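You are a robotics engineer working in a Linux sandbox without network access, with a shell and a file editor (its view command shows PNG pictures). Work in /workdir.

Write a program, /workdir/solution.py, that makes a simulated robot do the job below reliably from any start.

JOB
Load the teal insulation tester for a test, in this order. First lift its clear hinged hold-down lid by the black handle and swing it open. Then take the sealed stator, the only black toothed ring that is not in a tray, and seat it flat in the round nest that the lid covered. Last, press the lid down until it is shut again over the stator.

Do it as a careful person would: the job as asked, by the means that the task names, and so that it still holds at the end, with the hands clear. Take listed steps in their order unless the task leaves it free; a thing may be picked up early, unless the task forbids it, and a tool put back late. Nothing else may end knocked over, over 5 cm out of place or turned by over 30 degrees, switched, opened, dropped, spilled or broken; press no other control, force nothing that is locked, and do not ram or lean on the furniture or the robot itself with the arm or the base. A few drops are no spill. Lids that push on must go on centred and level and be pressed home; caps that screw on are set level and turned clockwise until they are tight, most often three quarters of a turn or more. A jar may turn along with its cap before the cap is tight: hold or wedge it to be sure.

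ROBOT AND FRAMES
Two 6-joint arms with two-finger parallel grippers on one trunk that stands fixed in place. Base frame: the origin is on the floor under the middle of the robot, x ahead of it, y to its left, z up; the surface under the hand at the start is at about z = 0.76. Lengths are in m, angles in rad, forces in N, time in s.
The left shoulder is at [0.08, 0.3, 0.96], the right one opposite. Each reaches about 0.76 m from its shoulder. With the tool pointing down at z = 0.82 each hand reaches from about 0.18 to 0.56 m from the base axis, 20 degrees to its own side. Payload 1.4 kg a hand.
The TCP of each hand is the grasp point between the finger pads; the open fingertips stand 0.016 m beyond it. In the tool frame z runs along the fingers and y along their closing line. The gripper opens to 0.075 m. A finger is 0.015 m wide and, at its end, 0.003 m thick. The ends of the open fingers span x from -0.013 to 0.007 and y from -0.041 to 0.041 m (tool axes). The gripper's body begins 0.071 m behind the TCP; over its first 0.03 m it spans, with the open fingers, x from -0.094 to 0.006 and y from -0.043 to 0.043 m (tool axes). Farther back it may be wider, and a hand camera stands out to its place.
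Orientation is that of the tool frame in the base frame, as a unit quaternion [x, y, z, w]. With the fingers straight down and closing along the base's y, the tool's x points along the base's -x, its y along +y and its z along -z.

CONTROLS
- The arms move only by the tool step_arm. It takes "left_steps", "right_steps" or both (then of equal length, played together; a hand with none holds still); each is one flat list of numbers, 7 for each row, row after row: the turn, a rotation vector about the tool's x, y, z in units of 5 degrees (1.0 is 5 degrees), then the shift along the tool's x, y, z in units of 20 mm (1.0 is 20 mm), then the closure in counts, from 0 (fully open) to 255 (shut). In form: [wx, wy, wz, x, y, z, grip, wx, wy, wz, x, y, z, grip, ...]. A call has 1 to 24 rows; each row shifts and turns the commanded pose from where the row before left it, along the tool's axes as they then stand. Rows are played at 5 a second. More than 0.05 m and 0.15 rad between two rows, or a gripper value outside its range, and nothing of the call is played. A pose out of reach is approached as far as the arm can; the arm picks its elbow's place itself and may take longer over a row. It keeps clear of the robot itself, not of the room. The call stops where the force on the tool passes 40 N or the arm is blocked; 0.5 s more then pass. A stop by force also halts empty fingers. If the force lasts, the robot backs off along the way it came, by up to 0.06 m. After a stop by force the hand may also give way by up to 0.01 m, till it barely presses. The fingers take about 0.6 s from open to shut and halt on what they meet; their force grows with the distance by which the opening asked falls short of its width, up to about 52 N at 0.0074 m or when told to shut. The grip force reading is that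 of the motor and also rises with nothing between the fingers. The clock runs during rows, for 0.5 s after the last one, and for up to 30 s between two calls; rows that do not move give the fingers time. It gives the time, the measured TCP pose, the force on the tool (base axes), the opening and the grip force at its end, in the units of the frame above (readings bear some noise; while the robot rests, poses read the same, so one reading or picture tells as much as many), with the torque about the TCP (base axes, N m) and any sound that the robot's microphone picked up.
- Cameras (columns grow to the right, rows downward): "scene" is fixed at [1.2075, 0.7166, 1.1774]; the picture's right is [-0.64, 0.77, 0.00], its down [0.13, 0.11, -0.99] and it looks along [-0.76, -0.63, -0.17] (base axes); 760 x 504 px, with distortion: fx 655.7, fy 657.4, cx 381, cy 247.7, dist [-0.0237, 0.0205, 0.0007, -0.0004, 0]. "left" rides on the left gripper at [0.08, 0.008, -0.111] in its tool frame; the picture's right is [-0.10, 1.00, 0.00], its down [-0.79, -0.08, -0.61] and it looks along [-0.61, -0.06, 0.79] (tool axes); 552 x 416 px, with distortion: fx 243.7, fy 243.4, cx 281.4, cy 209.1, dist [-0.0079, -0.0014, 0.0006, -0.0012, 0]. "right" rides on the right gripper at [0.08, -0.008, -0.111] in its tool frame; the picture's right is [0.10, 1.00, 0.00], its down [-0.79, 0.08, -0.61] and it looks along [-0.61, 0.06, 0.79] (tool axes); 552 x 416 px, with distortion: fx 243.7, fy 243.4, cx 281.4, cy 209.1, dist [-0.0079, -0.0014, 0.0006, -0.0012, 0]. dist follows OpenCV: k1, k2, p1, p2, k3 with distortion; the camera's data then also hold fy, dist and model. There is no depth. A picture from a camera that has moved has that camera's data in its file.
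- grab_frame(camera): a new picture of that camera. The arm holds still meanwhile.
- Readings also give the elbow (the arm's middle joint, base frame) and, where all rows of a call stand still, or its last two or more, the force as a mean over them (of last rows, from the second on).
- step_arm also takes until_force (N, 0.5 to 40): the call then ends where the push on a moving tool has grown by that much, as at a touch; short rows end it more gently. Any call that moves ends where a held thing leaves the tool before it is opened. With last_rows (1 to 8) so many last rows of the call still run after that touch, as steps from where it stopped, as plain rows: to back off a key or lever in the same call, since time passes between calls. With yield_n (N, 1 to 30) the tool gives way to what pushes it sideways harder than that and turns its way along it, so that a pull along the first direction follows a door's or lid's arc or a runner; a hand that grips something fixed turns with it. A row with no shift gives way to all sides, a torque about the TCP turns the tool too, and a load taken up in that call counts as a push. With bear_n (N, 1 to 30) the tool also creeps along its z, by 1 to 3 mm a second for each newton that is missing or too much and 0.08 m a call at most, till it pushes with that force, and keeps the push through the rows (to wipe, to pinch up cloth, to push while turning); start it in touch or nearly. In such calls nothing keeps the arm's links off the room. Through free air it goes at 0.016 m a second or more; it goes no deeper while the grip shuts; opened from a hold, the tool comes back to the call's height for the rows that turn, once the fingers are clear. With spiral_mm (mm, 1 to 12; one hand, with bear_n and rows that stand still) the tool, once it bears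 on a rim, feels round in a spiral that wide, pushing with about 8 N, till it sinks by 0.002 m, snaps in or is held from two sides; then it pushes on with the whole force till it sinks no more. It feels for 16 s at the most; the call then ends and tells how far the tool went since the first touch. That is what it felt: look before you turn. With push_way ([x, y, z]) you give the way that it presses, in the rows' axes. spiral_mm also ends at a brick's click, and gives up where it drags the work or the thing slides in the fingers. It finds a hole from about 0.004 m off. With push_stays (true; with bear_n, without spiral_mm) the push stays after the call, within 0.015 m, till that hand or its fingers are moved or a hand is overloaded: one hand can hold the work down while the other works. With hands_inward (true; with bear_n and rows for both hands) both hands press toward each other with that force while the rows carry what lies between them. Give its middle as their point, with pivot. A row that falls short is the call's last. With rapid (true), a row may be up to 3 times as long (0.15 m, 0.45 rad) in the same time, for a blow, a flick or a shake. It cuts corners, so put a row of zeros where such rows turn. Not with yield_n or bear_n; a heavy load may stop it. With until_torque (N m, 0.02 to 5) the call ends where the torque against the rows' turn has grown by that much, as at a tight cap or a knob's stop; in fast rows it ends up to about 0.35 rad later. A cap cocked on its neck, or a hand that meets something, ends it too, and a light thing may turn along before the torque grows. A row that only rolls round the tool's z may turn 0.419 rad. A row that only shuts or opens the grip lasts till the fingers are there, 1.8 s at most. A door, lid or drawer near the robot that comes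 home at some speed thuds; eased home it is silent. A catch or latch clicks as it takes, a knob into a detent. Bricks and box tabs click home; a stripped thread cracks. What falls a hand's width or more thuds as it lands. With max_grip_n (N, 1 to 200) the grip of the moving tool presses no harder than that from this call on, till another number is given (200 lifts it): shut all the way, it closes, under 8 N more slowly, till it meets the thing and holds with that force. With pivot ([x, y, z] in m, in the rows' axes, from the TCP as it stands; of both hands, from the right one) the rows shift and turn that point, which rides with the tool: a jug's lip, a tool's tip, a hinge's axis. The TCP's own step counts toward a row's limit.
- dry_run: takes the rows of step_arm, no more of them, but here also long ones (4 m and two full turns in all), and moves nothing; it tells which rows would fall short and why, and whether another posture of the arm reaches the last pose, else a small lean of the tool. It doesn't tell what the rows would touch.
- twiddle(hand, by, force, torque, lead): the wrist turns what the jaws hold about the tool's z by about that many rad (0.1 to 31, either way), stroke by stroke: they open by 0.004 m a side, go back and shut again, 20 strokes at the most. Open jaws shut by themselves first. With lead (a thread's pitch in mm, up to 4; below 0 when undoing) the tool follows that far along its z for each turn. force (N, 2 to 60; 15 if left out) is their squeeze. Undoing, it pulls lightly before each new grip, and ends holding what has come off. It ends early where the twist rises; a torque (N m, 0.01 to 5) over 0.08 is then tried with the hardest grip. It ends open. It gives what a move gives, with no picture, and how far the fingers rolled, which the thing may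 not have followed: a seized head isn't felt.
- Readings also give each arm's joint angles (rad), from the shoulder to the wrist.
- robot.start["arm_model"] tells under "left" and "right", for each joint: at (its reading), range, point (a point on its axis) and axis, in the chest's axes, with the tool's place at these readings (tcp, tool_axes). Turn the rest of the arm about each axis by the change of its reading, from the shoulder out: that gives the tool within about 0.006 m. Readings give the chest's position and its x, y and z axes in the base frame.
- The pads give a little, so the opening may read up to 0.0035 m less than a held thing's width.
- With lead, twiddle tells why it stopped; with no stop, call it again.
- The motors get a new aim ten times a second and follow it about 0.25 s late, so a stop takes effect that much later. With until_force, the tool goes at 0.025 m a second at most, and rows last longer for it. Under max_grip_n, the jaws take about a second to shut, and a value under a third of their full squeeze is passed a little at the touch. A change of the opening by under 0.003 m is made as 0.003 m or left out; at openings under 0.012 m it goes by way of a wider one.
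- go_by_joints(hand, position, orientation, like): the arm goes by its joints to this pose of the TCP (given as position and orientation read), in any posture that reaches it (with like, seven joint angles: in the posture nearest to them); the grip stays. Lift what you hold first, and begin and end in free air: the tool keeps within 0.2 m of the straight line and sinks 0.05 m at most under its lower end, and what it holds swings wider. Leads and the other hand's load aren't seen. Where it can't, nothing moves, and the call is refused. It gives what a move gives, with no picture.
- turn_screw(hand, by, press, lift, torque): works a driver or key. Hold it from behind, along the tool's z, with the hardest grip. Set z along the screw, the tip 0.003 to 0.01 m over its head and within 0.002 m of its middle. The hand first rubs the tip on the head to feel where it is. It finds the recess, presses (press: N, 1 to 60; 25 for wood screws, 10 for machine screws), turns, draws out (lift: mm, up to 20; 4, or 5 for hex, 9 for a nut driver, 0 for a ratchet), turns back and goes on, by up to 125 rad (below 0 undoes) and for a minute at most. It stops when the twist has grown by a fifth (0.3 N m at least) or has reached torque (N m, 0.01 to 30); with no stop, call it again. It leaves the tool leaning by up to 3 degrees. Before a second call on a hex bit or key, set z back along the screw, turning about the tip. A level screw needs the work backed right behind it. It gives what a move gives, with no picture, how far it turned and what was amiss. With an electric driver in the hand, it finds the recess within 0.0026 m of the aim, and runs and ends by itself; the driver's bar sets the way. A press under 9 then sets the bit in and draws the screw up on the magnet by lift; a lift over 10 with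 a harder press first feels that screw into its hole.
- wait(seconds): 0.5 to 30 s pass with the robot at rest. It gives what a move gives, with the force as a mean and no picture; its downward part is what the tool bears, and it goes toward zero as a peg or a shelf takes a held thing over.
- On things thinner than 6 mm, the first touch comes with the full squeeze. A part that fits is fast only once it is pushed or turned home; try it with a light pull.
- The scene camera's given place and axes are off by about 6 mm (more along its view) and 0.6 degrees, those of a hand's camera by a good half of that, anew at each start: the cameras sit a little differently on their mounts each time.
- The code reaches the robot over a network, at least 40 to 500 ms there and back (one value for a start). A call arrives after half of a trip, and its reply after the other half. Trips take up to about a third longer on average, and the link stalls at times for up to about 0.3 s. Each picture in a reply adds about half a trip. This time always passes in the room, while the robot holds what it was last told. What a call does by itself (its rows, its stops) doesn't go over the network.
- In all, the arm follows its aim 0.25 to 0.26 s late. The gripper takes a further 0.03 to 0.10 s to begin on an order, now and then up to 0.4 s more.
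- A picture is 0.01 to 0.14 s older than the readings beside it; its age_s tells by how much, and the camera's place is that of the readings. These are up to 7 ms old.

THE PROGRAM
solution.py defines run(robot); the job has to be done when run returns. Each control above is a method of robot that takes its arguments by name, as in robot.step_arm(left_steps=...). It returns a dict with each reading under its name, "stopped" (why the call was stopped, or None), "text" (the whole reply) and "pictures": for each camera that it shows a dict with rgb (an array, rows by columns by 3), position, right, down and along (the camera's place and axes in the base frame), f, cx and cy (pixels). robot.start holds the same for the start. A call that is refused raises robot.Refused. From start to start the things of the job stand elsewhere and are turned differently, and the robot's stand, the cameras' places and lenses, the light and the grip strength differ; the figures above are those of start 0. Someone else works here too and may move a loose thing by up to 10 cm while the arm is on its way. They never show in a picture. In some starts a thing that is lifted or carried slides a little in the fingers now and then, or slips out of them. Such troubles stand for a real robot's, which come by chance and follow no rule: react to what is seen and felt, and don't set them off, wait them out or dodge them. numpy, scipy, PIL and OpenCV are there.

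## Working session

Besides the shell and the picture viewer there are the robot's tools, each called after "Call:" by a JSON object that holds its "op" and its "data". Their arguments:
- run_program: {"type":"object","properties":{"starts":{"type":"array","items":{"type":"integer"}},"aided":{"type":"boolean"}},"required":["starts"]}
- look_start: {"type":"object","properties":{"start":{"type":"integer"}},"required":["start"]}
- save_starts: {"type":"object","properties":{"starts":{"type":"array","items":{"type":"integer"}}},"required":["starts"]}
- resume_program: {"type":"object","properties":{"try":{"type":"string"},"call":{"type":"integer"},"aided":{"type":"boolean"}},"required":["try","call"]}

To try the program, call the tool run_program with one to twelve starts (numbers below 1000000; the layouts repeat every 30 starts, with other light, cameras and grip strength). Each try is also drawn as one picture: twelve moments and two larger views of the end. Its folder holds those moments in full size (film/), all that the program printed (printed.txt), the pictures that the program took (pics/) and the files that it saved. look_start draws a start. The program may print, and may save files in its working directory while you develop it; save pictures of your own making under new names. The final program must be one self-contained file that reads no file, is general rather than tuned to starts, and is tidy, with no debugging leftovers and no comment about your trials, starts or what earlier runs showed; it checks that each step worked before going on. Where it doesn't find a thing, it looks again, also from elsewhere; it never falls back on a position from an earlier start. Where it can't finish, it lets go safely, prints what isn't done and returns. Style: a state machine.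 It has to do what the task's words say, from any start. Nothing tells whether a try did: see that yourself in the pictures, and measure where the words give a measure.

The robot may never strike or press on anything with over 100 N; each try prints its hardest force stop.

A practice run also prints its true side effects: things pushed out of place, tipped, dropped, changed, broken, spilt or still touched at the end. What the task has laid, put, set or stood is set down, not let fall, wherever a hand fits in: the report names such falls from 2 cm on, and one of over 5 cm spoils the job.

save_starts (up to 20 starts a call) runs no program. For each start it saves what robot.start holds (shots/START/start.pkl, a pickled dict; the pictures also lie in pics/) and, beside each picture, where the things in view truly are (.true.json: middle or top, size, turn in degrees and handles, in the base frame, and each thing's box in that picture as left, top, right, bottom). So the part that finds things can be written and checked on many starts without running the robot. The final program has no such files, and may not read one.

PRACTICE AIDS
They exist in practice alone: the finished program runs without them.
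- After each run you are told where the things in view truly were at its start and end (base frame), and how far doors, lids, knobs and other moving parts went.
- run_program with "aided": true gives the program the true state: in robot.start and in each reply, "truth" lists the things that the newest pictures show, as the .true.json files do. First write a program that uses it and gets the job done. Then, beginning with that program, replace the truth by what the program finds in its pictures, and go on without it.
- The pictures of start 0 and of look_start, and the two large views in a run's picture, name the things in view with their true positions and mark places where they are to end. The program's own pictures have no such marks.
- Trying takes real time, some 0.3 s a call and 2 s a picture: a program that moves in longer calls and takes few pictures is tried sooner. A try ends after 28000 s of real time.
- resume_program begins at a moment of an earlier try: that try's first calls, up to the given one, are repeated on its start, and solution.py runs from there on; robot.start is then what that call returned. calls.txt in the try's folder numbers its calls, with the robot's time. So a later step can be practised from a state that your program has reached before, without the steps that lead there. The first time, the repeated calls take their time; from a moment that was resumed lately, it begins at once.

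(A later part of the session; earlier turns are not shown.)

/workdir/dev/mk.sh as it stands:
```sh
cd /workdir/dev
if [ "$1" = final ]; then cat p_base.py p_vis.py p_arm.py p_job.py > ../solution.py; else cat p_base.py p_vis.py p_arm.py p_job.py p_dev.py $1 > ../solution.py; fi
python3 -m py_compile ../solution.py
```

```bash
cd /workdir/dev && cat p_job.py
```

```text
# ---------------------------------------------------------------- poses of the hand

def first_comfortable(arm, poses):
    """The first of some poses that the arm reaches with ease, else the easiest."""
    for pose in sorted(poses, key=lambda pose: -min(arm.slack(pose), 0.2)):
        if arm.reaches(pose):
            return pose
    raise Hitch(f"the {arm.name} arm can't get where it should")


def gaze_pose(arm, place):
    """From here the camera sees a place, clear of the fingers."""
    poses = []
    for tilt, swing in ((20, 0), (20, -25), (10, 0), (10, -45), (30, 0), (40, 0)):
        azimuth = arm.azimuth(place) + arm.side * swing
        poses.append(Pose(place + turn(Z, azimuth) @ (-0.004 * tilt, 0, 0.2), leaning(azimuth, tilt)))
    return first_comfortable(arm, poses)


def inspection_pose(arm, y, z):
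    """From here the camera sees the nest, and the lid at any angle between the open fingers."""
    azimuth = bearing((0.22, 0.01 * arm.side - y))
    return first_comfortable(arm, [Pose((x, y, z), leaning(azimuth, tilt)) for x in (-0.15, -0.125) for tilt in (52, 44)])


def handle_pose(angle, tilt):
    """The pads on both sides of the handle's bar, the hand turned a little towards the shoulder."""
    return Pose(lid_point(angle, *HANDLE, -0.012), leaning(0, tilt) @ turn(Z, -90) @ turn(Y, 15))


def handle_way(arm, angles):
    """Poses that hold the handle at these angles, for as long as the fingers clear the lid's edge."""
    way = []
    for angle in angles:
        poses = (handle_pose(angle, tilt) for tilt in np.arange(max(58 - angle, 24), 105 - angle, 2))
        pose = next((p for p in poses if arm.slack(p, Pose(p.p + (0.016, 0, 0.024), turn(Y, -5) @ p.R)) > 0.12), None)
        if pose is None:
            break
        way.append(pose)
    return way


def push_pose(angle):
    """The back of the shut fingers against the lid's front rim, beside the copper pad."""
    axes = leaning(-12, 70)
    return Pose(lid_point(angle, *LID_RIM, 0.028) - axes @ (-0.029, 0, -0.006), axes)


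def draw_pose(angle, tilt):
    """The shut fingers laid over the top edge of the raised lid."""
    axes = leaning(-15, tilt)
    return Pose(lid_point(angle, *LID_EDGE) - axes @ (0.005, 0, 0.001), axes)


def wall_grasp(side, azimuth):
    """The tool in a stator's frame, with one finger in the bore and the other on a pole shoe."""
    return Pose(turn(Z, azimuth) @ (-0.006, side * 0.026, 0.024), leaning(azimuth, GRASP_TILT))


def drawn_out(pose, distance):
    """Moved back along the middle of the fingers' wedge."""
    return pose.shifted(-distance * pose.R @ turn(Y, 18) @ Z)


def clear_of_tester(pose):
    """Whether the half open fingers and the camera keep off the tester's case."""
    tips = np.array([(0, y, z) for z, y in ((0.016, 0.027), (-0.01, 0.032), (-0.04, 0.045), (-0.07, 0.055))])
    points = pose.carry(np.vstack([tips, tips * (1, -1, 1), [(0.1, y, -0.11) for y in (-0.03, 0.03)]]))
    return not (on_case(points, 0.008) & (points[:, 2] < DECK + 0.005)).any()


def grasp_options(arm, stator):
    """The wall grasps within an arm's reach, the best first."""
    options = []
    for side, azimuth in ((s, a) for s in (1, -1) for a in range(0, 360, TOOTH_PITCH)):
        grasp = wall_grasp(side, azimuth)
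        pose = stator @ grasp
        swing = abs((bearing(pose.R[:, 2]) - arm.azimuth(pose.p) + 180) % 360 - 180)
        if swing < 70 and clear_of_tester(pose):
            slack = arm.slack(pose, drawn_out(pose, 0.07), pose.shifted(0.05 * Z))
            if slack > 0.05:
                options.append((min(slack, 0.4) - swing / 500 + 0.05 * side * arm.side, grasp))
    return [grasp for _, grasp in sorted(options, key=lambda option: -option[0])]


# ---------------------------------------------------------------- the job

class State(Enum):
    FIND_TESTER = auto()
    CHECK_OPEN = auto()
    LIFT_LID = auto()
    PUSH_LID = auto()
    FIND_STATOR = auto()
    GRASP_STATOR = auto()
    SEAT_STATOR = auto()
    CHECK_SEAT = auto()
    CHECK_SHUT = auto()
    DRAW_LID = auto()
    PRESS_LID = auto()
    DONE = auto()


# Where to go on after a hitch in a state, and how often that state may be entered.
AFTER_HITCH = {
    State.FIND_TESTER: (State.FIND_TESTER, 4),
    State.CHECK_OPEN: (State.FIND_TESTER, 14),
    State.LIFT_LID: (State.CHECK_OPEN, 4),
    State.PUSH_LID: (State.CHECK_OPEN, 4),
    State.FIND_STATOR: (State.CHECK_SEAT, 9),
    State.GRASP_STATOR: (State.FIND_STATOR, 8),
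    State.SEAT_STATOR: (State.CHECK_SEAT, 6),
    State.CHECK_SEAT: (State.FIND_TESTER, 10),
    State.CHECK_SHUT: (State.FIND_TESTER, 12),
    State.DRAW_LID: (State.CHECK_SHUT, 4),
    State.PRESS_LID: (State.CHECK_SHUT, 4),
}


class Job:
    """The state machine. Each state has a method of its name that returns the next state."""

    def __init__(self, robot):
        self.station = Station(robot)
        self.left, self.right = Arm(self.station, "left"), Arm(self.station, "right")
        self.arm = self.right
        self.lid = self.stator = None
        self.opened = self.seated = self.pressed = False

    def run(self):
        state, visits = State.FIND_TESTER, Counter()
        while state is not State.DONE:
            fallback, limit = AFTER_HITCH[state]
            visits[state] += 1
            if visits[state] > limit:
                break
            try:
                state = getattr(self, state.name.lower())()
            except (Hitch, self.station.robot.Refused) as hitch:
                print(f"{state.name}: {hitch}")
                self.attempt(self.put_back)
                self.attempt(self.withdraw)
                state = fallback
        self.attempt(self.park)
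        steps = {"open the lid": self.opened, "seat the stator": self.seated, "shut the lid": state is State.DONE}
        undone = [step for step, done in steps.items() if not done]
        print("Not done: " + ", ".join(undone) if undone else "Done: the stator is seated and the lid is shut.")

    def attempt(self, action):
        try:
            action()
        except (Hitch, self.station.robot.Refused) as hitch:
            print(f"While getting clear: {hitch}")

    # -- moves that several states use

    def park(self):
        """Take the working arm out of the other's way, near to where it began."""
        arm = self.arm
        place = arm.home.p + ((-0.05, -0.16, 0.09) if arm is self.right else (-0.03, 0.02, 0.09))
        arm.move(self.station.frame.inverse() @ Pose(place, leaning(bearing(place - arm.chain.shoulder), 18)))

    def use(self, arm):
        if arm is not self.arm:
            self.park()
            self.arm = arm
        return arm

    def withdraw(self):
        """Let go of whatever the fingers are on, and back away."""
        arm = self.arm
        arm.held = None
        arm.relax()
        if arm.closure > 200:
            arm.set_opening(arm.opening + 0.011)
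        if arm.pose.p[2] < 0.94 or arm.pose.p[0] > -0.11:
            self.attempt(lambda: arm.move(drawn_out(arm.pose, 0.06), step=0.015))
            arm.move(arm.pose.shifted(max(0.92 - arm.pose.p[2], 0) * Z))
        if np.linalg.norm(arm.lead) > 0.015:
            arm.aim = arm.reading

    def inspections(self, arm):
        """Views of the tester from in front of it, one place after another."""
        for y, z in ((0.035, 0.965), (0.075, 0.99), (-0.005, 0.945)):
            arm.move(inspection_pose(arm, y * arm.side, z))
            arm.set_opening(FULL_OPENING)
            view = arm.look()
            if arm.sight(view):
                yield view

    def read_lid(self):
        for view in self.inspections(self.use(self.left)):
            self.lid = lid_angle(view)
            if self.lid is not None:
                return
        raise Hitch("the lid isn't seen")

    def take_handle(self, pose):
        """Hold the handle so lightly that it can slide along the pads instead of dragging the tester."""
        arm = self.left
        arm.set_opening(0.032)
        arm.move(pose.advanced(-0.09))
        arm.move(pose.advanced(-0.05))
        view = arm.look()
        if not arm.sight(view):
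            raise Hitch("the tester isn't where it was seen")
        seen = lid_angle(view)
        if seen is not None and abs(seen - self.lid) > 6:
            raise Hitch("the handle isn't where it was seen")
        arm.settle(pose.advanced(-0.03), 0.004)
        arm.move(pose, keep=1, step=0.012)
        arm.settle(pose, 0.0025, 3)
        arm.grip(3)
        if not 0.006 < arm.opening < 0.015:
            raise Hitch("the handle isn't between the fingers")
        arm.set_opening(arm.opening)

    def leave_handle(self):
        arm = self.left
        arm.relax()
        arm.set_opening(0.018)
        arm.move(arm.pose.advanced(-0.07), step=0.015)

    def follow_stator(self, scope):
        """Measure the lying stator again."""
        found = locate_stator(self.arm.look(), self.stator.p, scope, 0.004)
        if not found:
            raise Hitch("the stator isn't where it was seen")
        teeth = round((bearing(self.stator.R[:, 0]) - bearing(found.R[:, 0])) / TOOTH_PITCH)
        self.stator = found @ Pose(R=turn(Z, teeth * TOOTH_PITCH))

    def see_held(self):
        """Measure how the stator sits in the fingers. The view is returned with the stator masked."""
        arm = self.arm
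        view = arm.look()
        found = fit_stator(view, [arm.pose @ Pose(R=turn(Y, slip)) @ arm.held for slip in (0, -7, 7, -14)], 6)
        if not found or arm.opening < MIN_WALL:
            raise Hitch("the stator doesn't sit in the fingers")
        arm.held = arm.pose.inverse() @ found
        if abs(180 - arm.held.tilt - GRASP_TILT) > MAX_SLIP:
            raise Hitch("the stator has turned in the fingers")
        view.hide(found.carry(np.vstack([circle(z * Z, STEEL_RADIUS, 16)[0] for z in (0, STATOR_HEIGHT)])))
        return view

    def carrying(self, place, azimuth):
        """The tool's pose that has the held stator at a place, as level as the hand may hold it."""
        axes = leaning(azimuth, np.clip(180 - self.arm.held.tilt, *CARRY_TILTS))
        return Pose(place - axes @ self.arm.held.p, axes)

    def held_place(self):
        return self.arm.pose.carry(self.arm.held.p)

    def lower(self, place, azimuth):
        """Let the held stator down in small steps, until it arrives or something bears it."""
        arm, (x, y, z) = self.arm, place
        for _ in range(25):
            height = self.held_place()[2]
            if height < z + 0.003 or arm.lead[2] < -0.01:
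                break
            arm.move(self.carrying((x, y, max(height - 0.006, z)), azimuth), keep=1, step=0.006)

    def let_go(self):
        arm = self.arm
        arm.held = None
        arm.set_opening(0.04)
        arm.move(drawn_out(arm.pose, 0.05), step=0.01)

    def put_back(self):
        """Set a stator that is still in the hand down on the table."""
        arm = self.arm
        if arm.held is None or arm.opening < MIN_WALL:
            return
        place, azimuth = self.held_place(), bearing(arm.pose.R[:, 2])
        if on_case(place, 0.05):
            arm.move(self.carrying((place[0], place[1], OVER_PIN), azimuth), keep=1, step=0.01)
            place, azimuth = (LANE, place[1], OVER_PIN), arm.side * LANE_AZIMUTH
            arm.move(self.carrying(place, azimuth), keep=1, step=0.015)
        self.lower((place[0], place[1], TABLE - 0.006), azimuth)
        self.let_go()

    def plan_grasp(self):
        """The tool's pose in the stator's frame. The right arm takes over where the left can't reach."""
        for arm in (self.left, self.right):
            for grasp in grasp_options(arm, self.stator):
                if arm is not self.arm:
                    next(self.inspections(self.use(arm)), None)
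                pose = self.stator @ grasp
                if arm.reaches(drawn_out(pose, 0.07).shifted(0.06 * Z), drawn_out(pose, 0.07), pose.shifted(-0.015 * X)):
                    return grasp
        raise Hitch("the stator is out of reach")

    # -- the states

    def find_tester(self):
        arm = self.use(self.left)
        arm.set_opening(FULL_OPENING)
        if arm.pose.p[2] < 0.92:
            self.park()
        for place, azimuth in (((0.36, 0.13, 0.99), -22), ((0.35, 0.02, 0.99), -35), ((0.37, 0.24, 0.99), 0)):
            arm.move(self.station.frame.inverse() @ Pose(place, leaning(azimuth, 42)))
            tester = search_tester(arm.look())
            if tester:
                tool, tester = tester.inverse() @ arm.pose, self.station.frame @ tester
                yaw = bearing(tester.R[:, 0])
                self.station.frame = Pose(tester.carry(SEAT * Z) * (1, 1, 0), turn(Z, yaw if abs(yaw) > WRIST_ERROR else 0))
                arm.correct(tool)
                return State.CHECK_SHUT if self.seated else State.CHECK_OPEN
        raise Hitch("the tester isn't seen")

    def check_open(self):
        self.read_lid()
        if self.lid < 89:
            return State.PUSH_LID if self.lid > 45 else State.LIFT_LID
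        self.opened = True
        return State.FIND_STATOR

    def lift_lid(self):
        arm = self.left
        way = handle_way(arm, np.arange(max(self.lid, 0), 85, 5))
        if len(way) < 2:
            raise Hitch("the handle is out of reach")
        self.take_handle(way[0])
        for pose in way[1:] + way[-1:]:
            arm.move(pose, keep=0.9, step=0.008)
        self.leave_handle()
        return State.CHECK_OPEN

    def push_lid(self):
        """Swing the lid on to its stop, where the handle lies behind it and out of reach."""
        arm = self.left
        arm.set_opening(0)
        start = push_pose(self.lid)
        arm.move(start.shifted(-0.055 * X))
        arm.settle(start.shifted(-0.04 * X), 0.006, 2)
        for angle in np.linspace(self.lid, LID_STOP + 3, int((LID_STOP - self.lid) / 8) + 3):
            arm.move(push_pose(angle), keep=0.8, step=0.008)
        arm.move(push_pose(LID_STOP).shifted(-0.1 * X), step=0.02)
        return State.CHECK_OPEN

    def find_stator(self):
        arm = self.use(self.left)
        arm.set_opening(FULL_OPENING)
        for place in ((-0.2, -0.13, TABLE), (-0.2, 0.03, TABLE), (-0.17, -0.28, TABLE), (-0.28, -0.12, TABLE), (-0.04, -0.04, DECK)):
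            arm.move(gaze_pose(arm, np.array(place)))
            view = arm.look()
            arm.sight(view)
            self.stator = search_stator(view)
            if self.stator:
                return State.GRASP_STATOR
        raise Hitch("the stator isn't seen")

    def grasp_stator(self):
        grasp, arm = self.plan_grasp(), self.arm
        arm.set_opening(0.045)
        arm.move(drawn_out(self.stator @ grasp, 0.07).shifted(0.06 * Z))
        arm.move(drawn_out(self.stator @ grasp, 0.06))
        self.follow_stator(0.02)
        arm.move(drawn_out(self.stator @ grasp, 0.042), keep=1, step=0.012)
        arm.move(drawn_out(self.stator @ grasp, 0.03), keep=1, step=0.012)
        self.follow_stator(0.006)
        arm.settle(drawn_out(self.stator @ grasp, 0.023), (0.0015, 0.0015, 0.004))
        for distance in (0.017, 0.011, 0.005):
            arm.move(drawn_out(self.stator @ grasp, distance), keep=1, step=0.008)
        arm.settle(self.stator @ grasp, (0.002, 0.002, 0.0015), 4)
        self.follow_stator(0.006)
        miss = arm.pose.p - (self.stator @ grasp).p
        if np.hypot(*miss[:2]) > 0.005 or miss[2] > 0.0035:
            raise Hitch("the finger isn't in the bore")
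        arm.held, start = arm.pose.inverse() @ self.stator, arm.pose
        arm.grip(200)
        for lift in (0.012, 0.02, 0.028):
            arm.move(start.shifted(lift * Z), keep=1, step=0.01)
        arm.settle(start.shifted(0.028 * Z), 0.012, 2)
        self.see_held()
        return State.SEAT_STATOR

    def seat_stator(self):
        arm = self.arm
        azimuth, (x, y, z) = arm.side * NEST_AZIMUTH, self.held_place()
        if z < DECK:
            if x > LANE:
                arm.move(self.carrying((LANE, y, OVER_TABLE), bearing(arm.pose.R[:, 2])), keep=1, step=0.02)
            arm.move(self.carrying((LANE, 0, OVER_TABLE), arm.side * LANE_AZIMUTH), keep=0.7, step=0.02)
            self.see_held()
            arm.move(self.carrying((LANE + 0.005, 0, OVER_PIN), arm.side * LANE_AZIMUTH), keep=1, step=0.015)
        else:
            arm.move(self.carrying((x, y, OVER_PIN), bearing(arm.pose.R[:, 2])), keep=1, step=0.015)
        arm.move(self.carrying((-0.075, 0, OVER_PIN), azimuth), keep=1, step=0.015)
        arm.sight(self.see_held())
        arm.settle(self.carrying((-0.06, 0, OVER_PIN - 0.003), azimuth), 0.006, 2)
        for z in (OVER_PIN - 0.005, OVER_PIN - 0.011):
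            arm.move(self.carrying((0, 0, z), azimuth), keep=1, step=0.012)
            if not arm.sight(self.see_held()):
                raise Hitch("the nest isn't seen")
        arm.settle(self.carrying((0, 0, self.held_place()[2]), azimuth), (0.0015, 0.0015, 0.01))
        self.lower((0, 0, SEAT + 0.007), azimuth)
        arm.sight(self.see_held())
        x, y, z = self.held_place()
        if np.hypot(x, y) > 0.006 or z > SEAT + 0.017:
            raise Hitch("the stator hasn't gone onto the pin")
        self.let_go()
        return State.CHECK_SEAT

    def check_seat(self):
        seen = False
        for view in self.inspections(self.arm):
            seen, found = True, locate_stator(view, SEAT * Z, 0.004, 0.002)
            if found and np.linalg.norm(found.p - SEAT * Z) < 0.005 and found.tilt < 4:
                self.seated = True
                return State.CHECK_SHUT
        if not seen:
            raise Hitch("the nest isn't seen")
        return State.FIND_STATOR

    def check_shut(self):
        self.read_lid()
        if self.pressed and self.lid < 1.6:
            return State.DONE
        return State.PRESS_LID if self.lid < 56 else State.DRAW_LID

    def draw_lid(self):
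        """Draw the lid forward by its top edge until the handle can be reached."""
        arm = self.left
        arm.set_opening(0)
        tilt = next((t for t in range(50, 80, 2) if arm.slack(draw_pose(LID_STOP, t).shifted(0.03 * Z)) > 0.12), 80)
        start = draw_pose(self.lid, tilt)
        arm.move(start.shifted((-0.09, 0, 0.04)))
        arm.move(start.shifted(0.022 * Z), step=0.02)
        arm.settle(start.shifted(0.012 * Z), 0.004, 2)
        for angle in np.linspace(self.lid, 50, int((self.lid - 50) / 7) + 2):
            pose = draw_pose(angle, tilt)
            arm.move(pose.shifted(0.025 * pose.R[:, 0]), step=0.008)
        arm.move(arm.pose.shifted(0.025 * Z), step=0.015)
        arm.move(arm.pose.advanced(-0.05), step=0.02)
        return State.CHECK_SHUT

    def press_lid(self):
        arm = self.left
        angles = np.linspace(0, max(self.lid, 0), int(abs(self.lid) / 5) + 2)
        way = handle_way(arm, angles)[::-1]
        if len(way) < len(angles):
            return State.DRAW_LID
        self.take_handle(way[0])
        for pose in way[1:]:
            arm.move(pose, keep=0.9, step=0.006)
        for _ in range(4):
            arm.move(way[-1].shifted(-0.011 * Z), keep=0.9, step=0.004)
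        self.leave_handle()
        self.pressed = True
        return State.CHECK_SHUT


def run(robot):
    Job(robot).run()
```

```bash
cd /workdir/dev && cat p_vis.py p_dev.py
```

```text
# ---------------------------------------------------------------- edge models

# Points on an outline. It parts the two named colours or, without names, dark from bright.
Edges = namedtuple("Edges", "points normals tangents inner outer", defaults=(None, None))
Fit = namedtuple("Fit", "pose matched share")


def joined(pieces, inner=None, outer=None):
    """Edges from pieces of (points, normals, tangents, whether they are seen)."""
    parts = []
    for points, normals, tangents, seen in pieces:
        seen = np.broadcast_to(seen, len(points))
        parts.append([np.broadcast_to(a, points.shape)[seen] for a in (points, normals, tangents)])
    return Edges(*(np.vstack(a) for a in zip(*parts)), inner, outer)


def spokes(degrees):
    """Level unit vectors at these angles, and the tangents that go with them."""
    angles = np.radians(np.atleast_1d(degrees))
    radial = np.c_[np.cos(angles), np.sin(angles), 0 * angles]
    return radial, np.cross(Z, radial)


def circle(centre, radius, count):
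    radial, tangent = spokes(np.arange(count) * 360 / count)
    return centre + radius * radial, radial, tangent, True


def box_outline(box, eye):
    """The silhouette of a box with rounded edges."""
    low, high = np.array(box)
    for k, count in enumerate((30, 34, 6)):
        i, j, axis = (k + 1) % 3, (k + 2) % 3, np.eye(3)[k]
        for side_i, side_j in ((-1, -1), (-1, 1), (1, -1), (1, 1)):
            core = np.zeros(3)
            core[[i, j]] = ((low + high) / 2)[[i, j]] + ((high - low) / 2 - EDGE_RADIUS)[[i, j]] * (side_i, side_j)
            normal = unit(np.cross(axis, eye - core))
            normal *= np.sign(normal[i] * side_i)
            if normal[j] * side_j > 0:
                along = np.linspace(low[k] + 0.008, high[k] - 0.008, count)
                yield core + EDGE_RADIUS * normal + along[:, None] * axis, normal, axis


def tester_edges(eye):
    button = circle(BUTTON, BUTTON_RADIUS, 20)
    button[0][button[1] @ (eye - BUTTON) > 0, 2] = DECK
    case = [(p, n, t, p[:, 0] < HOUSING[0][0] - EDGE_RADIUS) for p, n, t in box_outline(CASE, eye)]
    housing = [(p, n, t, p[:, 2] > DECK + 0.01) for p, n, t in box_outline(HOUSING, eye)]
    (x, right, low), (_, left, high) = DISPLAY
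    display = [(np.linspace((x, right + 0.004, z), (x, left - 0.012, z), 14), n, Y, True) for z, n in ((low, -Z), (high, Z))]
    display.append((np.linspace((x, right, low + 0.004), (x, right, high - 0.004), 8), -Y, Z, True))
    return [joined([circle(SEAT * Z, NEST_RADIUS, 60)], "tan", "teal"), joined([button], "green", "teal"),
            joined(case, "teal", "other"), joined(housing, "teal", "other"), joined(display)]


def stator_edges(eye):
    """The outline of the pole shoes, the rim of the bore and the shoes' steel faces."""

    def on_shoes(radius, angles, heights):
        teeth, angles, heights = np.meshgrid(np.arange(0, 360, TOOTH_PITCH), angles, heights)
        radial, tangent = spokes((teeth + angles).ravel())
        points = radius * radial + heights.reshape(-1, 1) * Z
        sight = unit(eye - points)
        return points, radial, tangent, (sight * radial).sum(1), (sight * tangent).sum(1)

    p, r, t, facing, _ = on_shoes(SHOE_OUTER, np.linspace(-11, 11, 6), STATOR_HEIGHT)
    shoes = [(p, r + Z, t, facing < -0.05)]
    p, r, t, facing, _ = on_shoes(SHOE_OUTER, np.linspace(-11, 11, 6), 0)
    shoes.append((p, r - Z, t, facing > 0.05))
    steel = []
    for side, height in ((-1, STEEL_LOW), (1, STEEL_HIGH)):
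        p, r, t, facing, flank = on_shoes(SHOE_OUTER, side * SHOE_ANGLE, np.linspace(0.004, 0.022, 5))
        clear = (facing < 0) & (p[:, 2] > 0.016) | (abs(facing) < 0.3)
        shoes.append((p, r + side * t, Z, clear & (facing * side * flank < 0)))
        p, r, t, facing, flank = on_shoes(SHOE_INNER, side * SHOE_ANGLE, (0.0175, 0.022))
        shoes.append((p, side * t - r, Z, (facing < 0) & (side * flank < 0)))
        p, r, t, facing, _ = on_shoes(STEEL_RADIUS, side * STEEL_ANGLE, np.linspace(0.009, 0.017, 4))
        steel.append((p, -side * t, Z, facing > 0.35))
        p, r, t, facing, _ = on_shoes(STEEL_RADIUS, np.linspace(-8, 8, 5), height)
        steel.append((p, -side * Z, t, facing > 0.35))
    return [joined(shoes), joined([circle(BORE_TOP * Z, BORE_RADIUS, 32)]), joined(steel)]


def finger_edges(eye):
    """The outline of the fully open fingers in the tool frame."""
    z, x = np.arange(0.013, -0.035, -0.003), np.arange(-0.004, -0.04, -0.003)
    thickness = np.interp(z, (-0.035, -0.02, -0.006, 0.004, 0.013), (0.0174, 0.0108, 0.0063, 0.0049, 0.0032))
    knots = (-0.04, -0.01, -0.004)
    lines = ((np.c_[0 * z + 0.005, thickness, z], Y),
             (np.c_[x, np.interp(x, knots, (5e-4, -2e-4, 4e-4)), np.interp(x, knots, (-0.03, 0.01, 0.016))], -Y),
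             (np.array([[0.0043, 0.0012, 0.016], [0.0043, 0.002, 0.016]]), X + Z))
    pieces = []
    for mirror in ((1, 1, 1), (1, -1, 1)):
        for line, normal in lines:
            points = (line + FULL_OPENING / 2 * Y) * mirror
            pieces.append((points, normal * mirror, unit(np.gradient(points, axis=0)), True))
    return [joined(pieces, "dark", "light")]


def finger_blocks(opening):
    """Convex blocks in the tool frame that cover the fingers and the gripper's body."""
    a = opening / 2
    tip = [(0.005, a, 0.016), (0.005, a + 0.003, 0.016), (-0.004, a, 0.016), (-0.01, a, 0.01)]
    waist = [(0.005, a, -0.006), (0.005, a + 0.0064, -0.006), (-0.022, a, -0.006)]
    root = [(0.005, a + 0.022, -0.043), (0.005, a + 0.027, -0.058), (-0.06, a, -0.058)]
    body = [(0.005, a + 0.03, -0.054), (0.005, 0, -0.054), (0.005, 0, -0.11), (0.005, 0.06, -0.11)]
    return [np.array(block) * (1, side, 1) for block in (tip + waist, waist + root, body) for side in (1, -1)]


# ---------------------------------------------------------------- pictures

def sample(image, pixels):
    flat = np.asarray(pixels, np.float32).reshape(-1, 1, 2)
    image = np.asarray(image, np.float32)
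    values = [cv2.remap(image, flat[i:i + 30000], None, cv2.INTER_LINEAR) for i in range(0, len(flat), 30000)]
    return np.concatenate(values or [image[:0]]).reshape(pixels.shape[:-1] + image.shape[2:])


class View:
    """A picture of a hand camera. Its colours are taken relative to the grey of the gripper."""

    def __init__(self, picture, tool, mount, opening):
        self.picture, self.camera = picture, tool @ mount
        image = picture["rgb"].astype(np.float32) + 2
        rows, columns = image.shape[:2]
        grey = image[int(rows * 0.89):int(rows * 0.985), int(columns * 0.4):int(columns * 0.62)].mean((0, 1))
        image *= grey[1] / grey
        self.image = cv2.GaussianBlur(image, (0, 0), 0.7)
        self.shade = np.log(self.image.mean(2) / grey[1])
        soft = cv2.GaussianBlur(image, (0, 0), 1.3)
        red, blue = np.log(soft[..., 0] / soft[..., 1]), np.log(soft[..., 2] / soft[..., 1])
        light = soft.mean(2) / grey[1]
        teal = (red < -0.06) & (blue > -0.07) & (blue < 0.25) & (light > 0.6)
        self.colours = dict(teal=teal, other=~teal & (light > 0.8), dark=light < 1.7, light=light >= 1.7,
                            tan=(red > 0.05) & (red < 0.25) & (blue < -0.14) & (light > 1.0),
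                            green=(red < -0.28) & (blue < -0.15) & (light > 0.8),
                            copper=(red > 0.13) & (red < 0.62) & (red + 0.5 * blue > 0.1) & (blue < 0.05))
        self.free = np.ones((rows, columns), np.uint8)
        for block in finger_blocks(opening) if opening is not None else ():
            self.hide(tool.carry(block))

    def hide(self, points):
        """Ignore what lies behind a convex body."""
        hull = cv2.convexHull(np.round(self.project(points)).astype(np.int32))
        cv2.fillConvexPoly(self.free, hull, 0)
        cv2.polylines(self.free, [hull], True, 0, 4)

    def project(self, points):
        picture = self.picture
        local = (np.asarray(points) - self.camera.p) @ self.camera.R
        depth = np.maximum(local[..., 2], 1e-3)
        x, y = np.clip(local[..., 0] / depth, -9, 9), np.clip(local[..., 1] / depth, -9, 9)
        k1, k2, p1, p2, k3 = picture["dist"]
        r2 = np.minimum(x * x + y * y, 4)
        gain = 1 + r2 * (k1 + r2 * (k2 + r2 * k3))
        return np.stack([picture["cx"] + picture["f"] * (x * gain + 2 * p1 * x * y + p2 * (r2 + 2 * x * x)),
                         picture["cy"] + picture["fy"] * (y * gain + 2 * p2 * x * y + p1 * (r2 + 2 * y * y))], -1)

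    def on_level(self, pixel, height):
        """About where a pixel's ray meets a level, or None."""
        picture = self.picture
        ray = self.camera.R @ ((pixel[0] - picture["cx"]) / picture["f"], (pixel[1] - picture["cy"]) / picture["fy"], 1)
        return self.camera.p + ray * (height - self.camera.p[2]) / ray[2] if ray[2] < -0.15 else None

    def has(self, colour, points):
        return sample(self.colours[colour] * self.free, self.project(points))

    def across(self, points, normals, tangents):
        """The pixels of edge points, and the directions in the picture that point outward."""
        pixels = self.project(points)
        outward = unit(self.project(points + 1e-4 * tangents) - pixels)[..., ::-1] * (1, -1)
        return pixels, outward * np.sign(((self.project(points + 1e-4 * normals) - pixels) * outward).sum(-1))[..., None]

    def contrast(self, pixels, outward, gap):
        """How much darker it is just inside edge points than just outside."""
        pair = np.stack([pixels - gap * outward, pixels + gap * outward])
        inside, outside = sample(self.shade, pair)
        return np.clip(outside - inside, -0.5, 0.5) * (sample(self.free, pair).min(0) > 0.99)

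    def trace(self, edges, pose, reach):
        """Search across a model's edges for those of the picture, up to reach pixels away."""
        pixels, outward = self.across(pose.carry(edges.points), edges.normals @ pose.R.T, edges.tangents @ pose.R.T)
        offsets = np.arange(-reach, reach + 0.1, 0.5)
        line = pixels[:, None] + np.arange(-reach - 4, reach + 4.1, 0.5)[:, None] * outward[:, None]

        def at(values, offset):
            return values[:, int(8 + 2 * offset):][:, :len(offsets)]

        free = sample(self.free, line) > 0.99
        if edges.inner:
            colour = sample(self.image, line)
            inner, outer = (free & (sample(self.colours[name], line) > 0.5) for name in (edges.inner, edges.outer))
            step = ((at(colour, 0.5) - at(colour, -0.5)) * unit(at(colour, 2.5) - at(colour, -2.5))).sum(2)
            valid = (at(inner, -2.5) | at(inner, -4)) & (at(outer, 2.5) | at(outer, 4)) & (step > 1)
        else:
            grey = sample(self.image.mean(2), line)
            step = at(grey, 0.5) - at(grey, -0.5)
            valid = at(free, -1) & at(free, 1) & (step > 1 + 0.07 * at(grey, 0))
        rows = np.arange(len(pixels))
        best = np.clip((step * valid * np.exp(-0.5 * (offsets / reach) ** 2)).argmax(1), 1, len(offsets) - 2)
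        before, peak, after = step[rows, best - 1], step[rows, best], step[rows, best + 1]
        found = valid[rows, best] & (peak >= before) & (peak >= after)
        offset = offsets[best] + 0.25 * (before - after) / np.minimum(before - 2 * peak + after, -1e-6)
        return (pixels + offset[:, None] * outward)[found], outward[found], edges.points[found], at(free, 0)[:, 2 * reach].sum()

    def fit(self, model, guess, pivot, metres, degrees, reaches):
        """Move a model from a guess, good to about so many metres and degrees, onto the picture's edges."""

        def placed(change):
            R = rotation(change[3:])
            return Pose(pivot + change[:3] + R @ (guess.p - pivot), R @ guess.R)

        def misses(change):
            return ((self.project(placed(change).carry(points)) - pixels) * outward).sum(1)

        change, prior = np.zeros(6), np.diag(np.repeat((metres, np.radians(degrees)), 3) ** -2)
        for reach in reaches:
            pose = placed(change)
            traces = [self.trace(edges, pose, reach) for edges in model(pose.inverse().carry(self.camera.p))]
            pixels, outward, points = (np.vstack([trace[i] for trace in traces]) for i in range(3))
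            scale = max(0.7, reach / 4)
            for _ in range(5):
                miss = misses(change)
                J = np.stack([(misses(change + 1e-5 * e) - miss) / 1e-5 for e in np.eye(6)], 1)
                weighted = J.T * 0.5 / (scale ** 2 + miss ** 2)
                change = change - np.linalg.solve(weighted @ J + prior, weighted @ miss + prior @ change)
        parts = np.split(abs(misses(change)) < 1, np.cumsum([len(trace[0]) for trace in traces])[:-1])
        matched = np.array([part.sum() for part in parts])
        return Fit(placed(change), matched, matched.sum() / max(sum(trace[3] for trace in traces), 1))


def camera_mount(picture, side):
    """Where a camera really sits on its gripper, from the open fingers in its picture."""
    axes = turn(Z, side * CAMERA_YAW) @ turn(Y, -CAMERA_PITCH) @ turn(Z, 90)
    nominal = Pose(np.multiply(CAMERA_PLACE, (1, side, 1)), axes)
    fit = View(picture, Pose(), nominal, None).fit(finger_edges, Pose(), nominal.p, 0.004, 0.23, (16, 16, 8, 4, 3, 3))
    return fit.pose.inverse() @ nominal if fit.share > 0.3 else nominal


def fit_tester(view, guess, pivot, metres=0.008, degrees=3.5):
    fit = view.fit(tester_edges, guess, pivot, metres, degrees, (25, 25, 12, 6, 3, 3))
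    return fit.pose if fit.matched.sum() > 60 and (fit.matched > 14).sum() >= 2 else None


def search_tester(view):
    """The tester's pose, from a green button on a teal deck with a tan nest."""
    deck = np.stack(np.meshgrid(np.linspace(-0.075, 0.06, 6), np.linspace(-0.18, 0.07, 11), DECK), -1).reshape(-1, 3)
    deck = deck[np.hypot(deck[:, 0], deck[:, 1]) > NEST_RADIUS]
    nest = circle(SEAT * Z, 0.036, 16)[0]
    _, _, stats, centres = cv2.connectedComponentsWithStats(view.colours["green"] * view.free)
    guesses = []
    for pixel in centres[1:][stats[1:, cv2.CC_STAT_AREA] > 12]:
        button = view.on_level(pixel, BUTTON[2] - 0.002)
        for yaw in range(-50, 51, 5) if button is not None else ():
            guess = Pose((button - turn(Z, yaw) @ BUTTON) * (1, 1, 0), turn(Z, yaw))
            guesses.append((view.has("teal", guess.carry(deck)).mean() + 0.3 * view.has("tan", guess.carry(nest)).mean(), guess))
    score, guess = max(guesses, key=lambda g: g[0], default=(0, None))
    if score < 0.35:
        return None
    pose = fit_tester(view, guess, guess.carry(SEAT * Z), 0.03, 5)
    return pose and fit_tester(view, pose, pose.carry(SEAT * Z))


def lid_angle(view):
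    """The lid's angle, from its black handle and its copper pad; None unless both are seen."""
    disc = circle(0 * Z, 0.65 * PAD_RADIUS, 16)[0]
    along_bar, up_posts = np.linspace(-0.022, 0.022, 15), np.tile(np.linspace(0.008, 0.02, 3), 2)
    readings = []
    for angle in np.arange(-4, LID_STOP + 4, 0.5):
        cores = np.vstack([lid_point(angle, *HANDLE, along_bar),
                           lid_point(angle, HANDLE[0], up_posts, np.repeat((-HANDLE_POST, HANDLE_POST), 3))])
        tangents = np.repeat([Y, turn(Y, angle) @ Z], (len(along_bar), len(up_posts)), 0)
        normals = unit(np.cross(tangents, view.camera.p - cores))
        handle = sum(view.contrast(*view.across(cores + HANDLE_RADIUS * n, n, tangents), 1.5).mean() for n in (normals, -normals))
        pad = view.has("copper", lid_point(angle, PAD[0] + disc[:, 0], PAD[1], disc[:, 1])).mean()
        readings.append((handle + 0.5 * min(pad, 0.4), handle, pad, angle))
    _, handle, pad, angle = max(readings)
    return angle if handle > 0.15 and pad > 0.15 else None


def fit_stator(view, guesses, degrees, share=0.44):
    """The stator's pose from the best of some guesses, if this share of its edges is seen there."""
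    fits = [view.fit(stator_edges, g, g.carry(STATOR_HEIGHT / 2 * Z), 0.004, degrees, (8, 8, 5, 3, 2)) for g in guesses]
    best = max(fits, key=lambda fit: fit.share)
    return best.pose if best.share > share and best.matched.sum() > 45 else None


def locate_stator(view, place, scope, height_scope, share=0.44):
    """The pose of a stator that lies flat about here, at any turn."""
    steps = [np.arange(-s, s + 1e-6, 0.002) for s in (scope, scope, height_scope)]
    places = place + np.stack(np.meshgrid(*steps), -1).reshape(-1, 3)
    guesses = []
    for yaw in range(0, TOOTH_PITCH, 5):
        R = turn(Z, yaw)
        points, normals, tangents = (np.vstack(a) @ R.T for a in list(zip(*stator_edges((view.camera.p - place) @ R)))[:3])
        outward = view.across(place + points, normals, tangents)[1]
        scores = view.contrast(view.project(places[:, None] + points), outward, 2).mean(1)
        guesses.append((scores.max(), Pose(places[scores.argmax()], R)))
    return fit_stator(view, [guess for _, guess in sorted(guesses, key=lambda g: g[0])[-2:]], 2.5, share)


def on_case(places, margin):
    low, high = np.array(CASE)[:, :2]
    return ((places[..., :2] > low - margin) & (places[..., :2] < high + margin)).all(-1)


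def search_stator(view):
    """The stator that lies by itself near the tester, or on its deck."""
    cell = 0.004
    xs, ys = np.arange(-0.48, HOUSING[0][0], cell), np.arange(-0.5, 0.35, cell)
    radii = np.hypot(*np.mgrid[-16:17, -16:17]) * cell
    disc, ring = ((mask / mask.sum()).astype(np.float32) for mask in (radii < 0.036, (radii > 0.05) & (radii < 0.064)))
    patches = []
    for level in (TABLE, DECK):
        places = np.stack(np.meshgrid(xs, ys, level), -1)[:, :, 0]
        pixels = view.project(places + STATOR_HEIGHT / 2 * Z)
        seen = sample(view.free, pixels)
        shade = seen * sample(view.shade + 0.5 * view.colours["teal"], pixels)
        (disc_seen, disc_shade), (ring_seen, ring_shade) = ([cv2.filter2D(a, -1, k) for a in (seen, shade)] for k in (disc, ring))
        contrast = ring_shade / (ring_seen + 1e-6) - disc_shade / (disc_seen + 1e-6)
        contrast *= (disc_seen > 0.6) & (ring_seen > 0.3) & (on_case(places, 0.02 if level == TABLE else 0.01) == (level == DECK))
        peaks = (contrast == cv2.dilate(contrast, np.ones((15, 15)))) & (contrast > 0.25)
        patches += zip(contrast[peaks], places[peaks])
    found = [locate_stator(view, place, 0.016, 0, 0.56) for _, place in sorted(patches, key=lambda p: -p[0])[:8]]
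    found = [pose for pose in found if pose]
    for pose in found:
        if not any(0.05 < np.linalg.norm(other.p - pose.p) < 0.14 for other in found):
            return pose
    return None


# ---- development hooks
import pickle, traceback, sys
np.set_printoptions(precision=4, suppress=True, linewidth=170)
LOG = []; DEV = {}
def mm(v): return (np.asarray(v)*1000).round(1)
def _wrap(cls, name, after):
    f = getattr(cls, name)
    def g(self, *a, **k):
        r = f(self, *a, **k); after(self, r, *a, **k); return r
    setattr(cls, name, g)
def _line(): 
    f=sys._getframe()
    while f and not isinstance(f.f_locals.get('self'), Job): f=f.f_back
    return f'{f.f_code.co_name[:12]}:{f.f_lineno}' if f else ''
def _mv(s, r, goal, keep=0.0, step=0):
    L = s.station.readings
    print(f"{_line():17s}{s.name[0]} t{L['clock']:.0f} k{keep} pos", mm(s.pose.p), 'err', mm(s.pose.p-goal.p), np.degrees(rotation_vector(s.pose.R@goal.R.T)).round(1), 'lead', mm(s.aim.p-s.reading.p), 'w', L[s.name+'_gripper_width'], L[s.name+'_grasp_force'], 'F', np.round(L[s.name+'_contact_force']).astype(int), L.get('sound') or '')
_wrap(Arm, 'move', _mv)
_wrap(Arm, 'set_opening', lambda s, r, o, **k: print(f'{_line():17s}opening', o, '->', s.opening, s.station.readings[s.name+'_grasp_force'], 'pos', mm(s.pose.p), s.station.readings.get('sound') or ''))
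def _look(self):
    r = self.station.robot.grab_frame(camera=self.name)
    T = {t['name']: t for t in r.get('truth') or []}
    V = View(r['pictures'][self.name], self.pose, self.mount, self.opening)
    e = dict(pic=V.picture, truth=T, tool=(self.pose.p, self.pose.R), mount=(self.mount.p, self.mount.R), opening=self.opening, hand=self.name, tag=_line(), frame=(self.station.frame.p, self.station.frame.R), held=self.held and (self.held.p, self.held.R))
    P=r['pictures'][self.name]; P0=self.station.robot.start['pictures'][self.name]
    txt = ''
    if 'tester nest' in T: DEV['nest'] = np.array(T['tester nest']['top'])*[1, 1, 0]
    if 'nest' in DEV:
        DEV.setdefault('nest0', DEV['nest'])
        if abs(DEV['nest']-DEV['nest0']).max() > 0: txt += f" NESTMOVED {mm(DEV['nest']-DEV['nest0'])}"
    if 'tester lid' in T: txt += f" LID {T['tester lid']['now']}"
    st = T.get('sealed stator')
    if st and 'nest' in DEV: txt += f" ST {mm(st['centre']-DEV['nest']-[0,0,0.013])} yaw {st['yaw']%45} tilt {st['tilt']}"
    print(f'   look#{len(LOG)} {_line()}', txt); LOG.append(e)
    return V
Arm.look = _look
_wrap(Arm, 'sight', lambda s, r, v: print('      sight', r, 'error', mm(s.error.p), np.degrees(rotation_vector(s.error.R)).round(1)))
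def _fit(s, r, model, *a):
    if model is not finger_edges: print('      fit', model.__name__[:6], r.matched, round(r.share, 2), mm(r.pose.carry(SEAT*Z) if model is tester_edges else r.pose.p), 'tilt', round(r.pose.tilt, 1), 'yaw', round(bearing(r.pose.R[:, 0]) % (45 if model is stator_edges else 360), 1))
_wrap(View, 'fit', _fit)
_lid = lid_angle
def lid_angle(v, *a):
    r = _lid(v, *a); print('      lid', r); return r
def _traced(name):
    f = getattr(Job, name)
    def g(self):
        print('==', name.upper()); return f(self)
    setattr(Job, name, g)
for _s in State:
    if hasattr(Job, _s.name.lower()): _traced(_s.name.lower())
STD = {'stopped','clock','pictures','truth','arm_model','text','chest position','chest axes'}
class Spy:
    def __init__(s, r): s.r = r
    def __getattr__(s, n):
        f = getattr(s.r, n)
        if n not in ('step_arm', 'dry_run'): return f
        def g(**k):
            r = f(**k); e = {k: v for k, v in r.items() if k not in STD and not k.startswith(('left_', 'right_')) and 'joints allow' not in k}
            if e and not (n == 'dry_run' and DEV.get('dry') == str(e)): print('   !!', n, str(e)[:260])
            if n == 'dry_run': DEV['dry'] = str(e)
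            return r
        return g
def run(robot):
    try: Job(Spy(robot)).run()
    except Exception: traceback.print_exc(file=sys.stdout)
    pickle.dump(LOG, open('log.pkl', 'wb'))
```

```bash
cd /workdir/dev && sh mk.sh && ls /workdir/runs | tail -5
```

```text
010_start1
010_start19
010_start8
011_start8
012_start19
```

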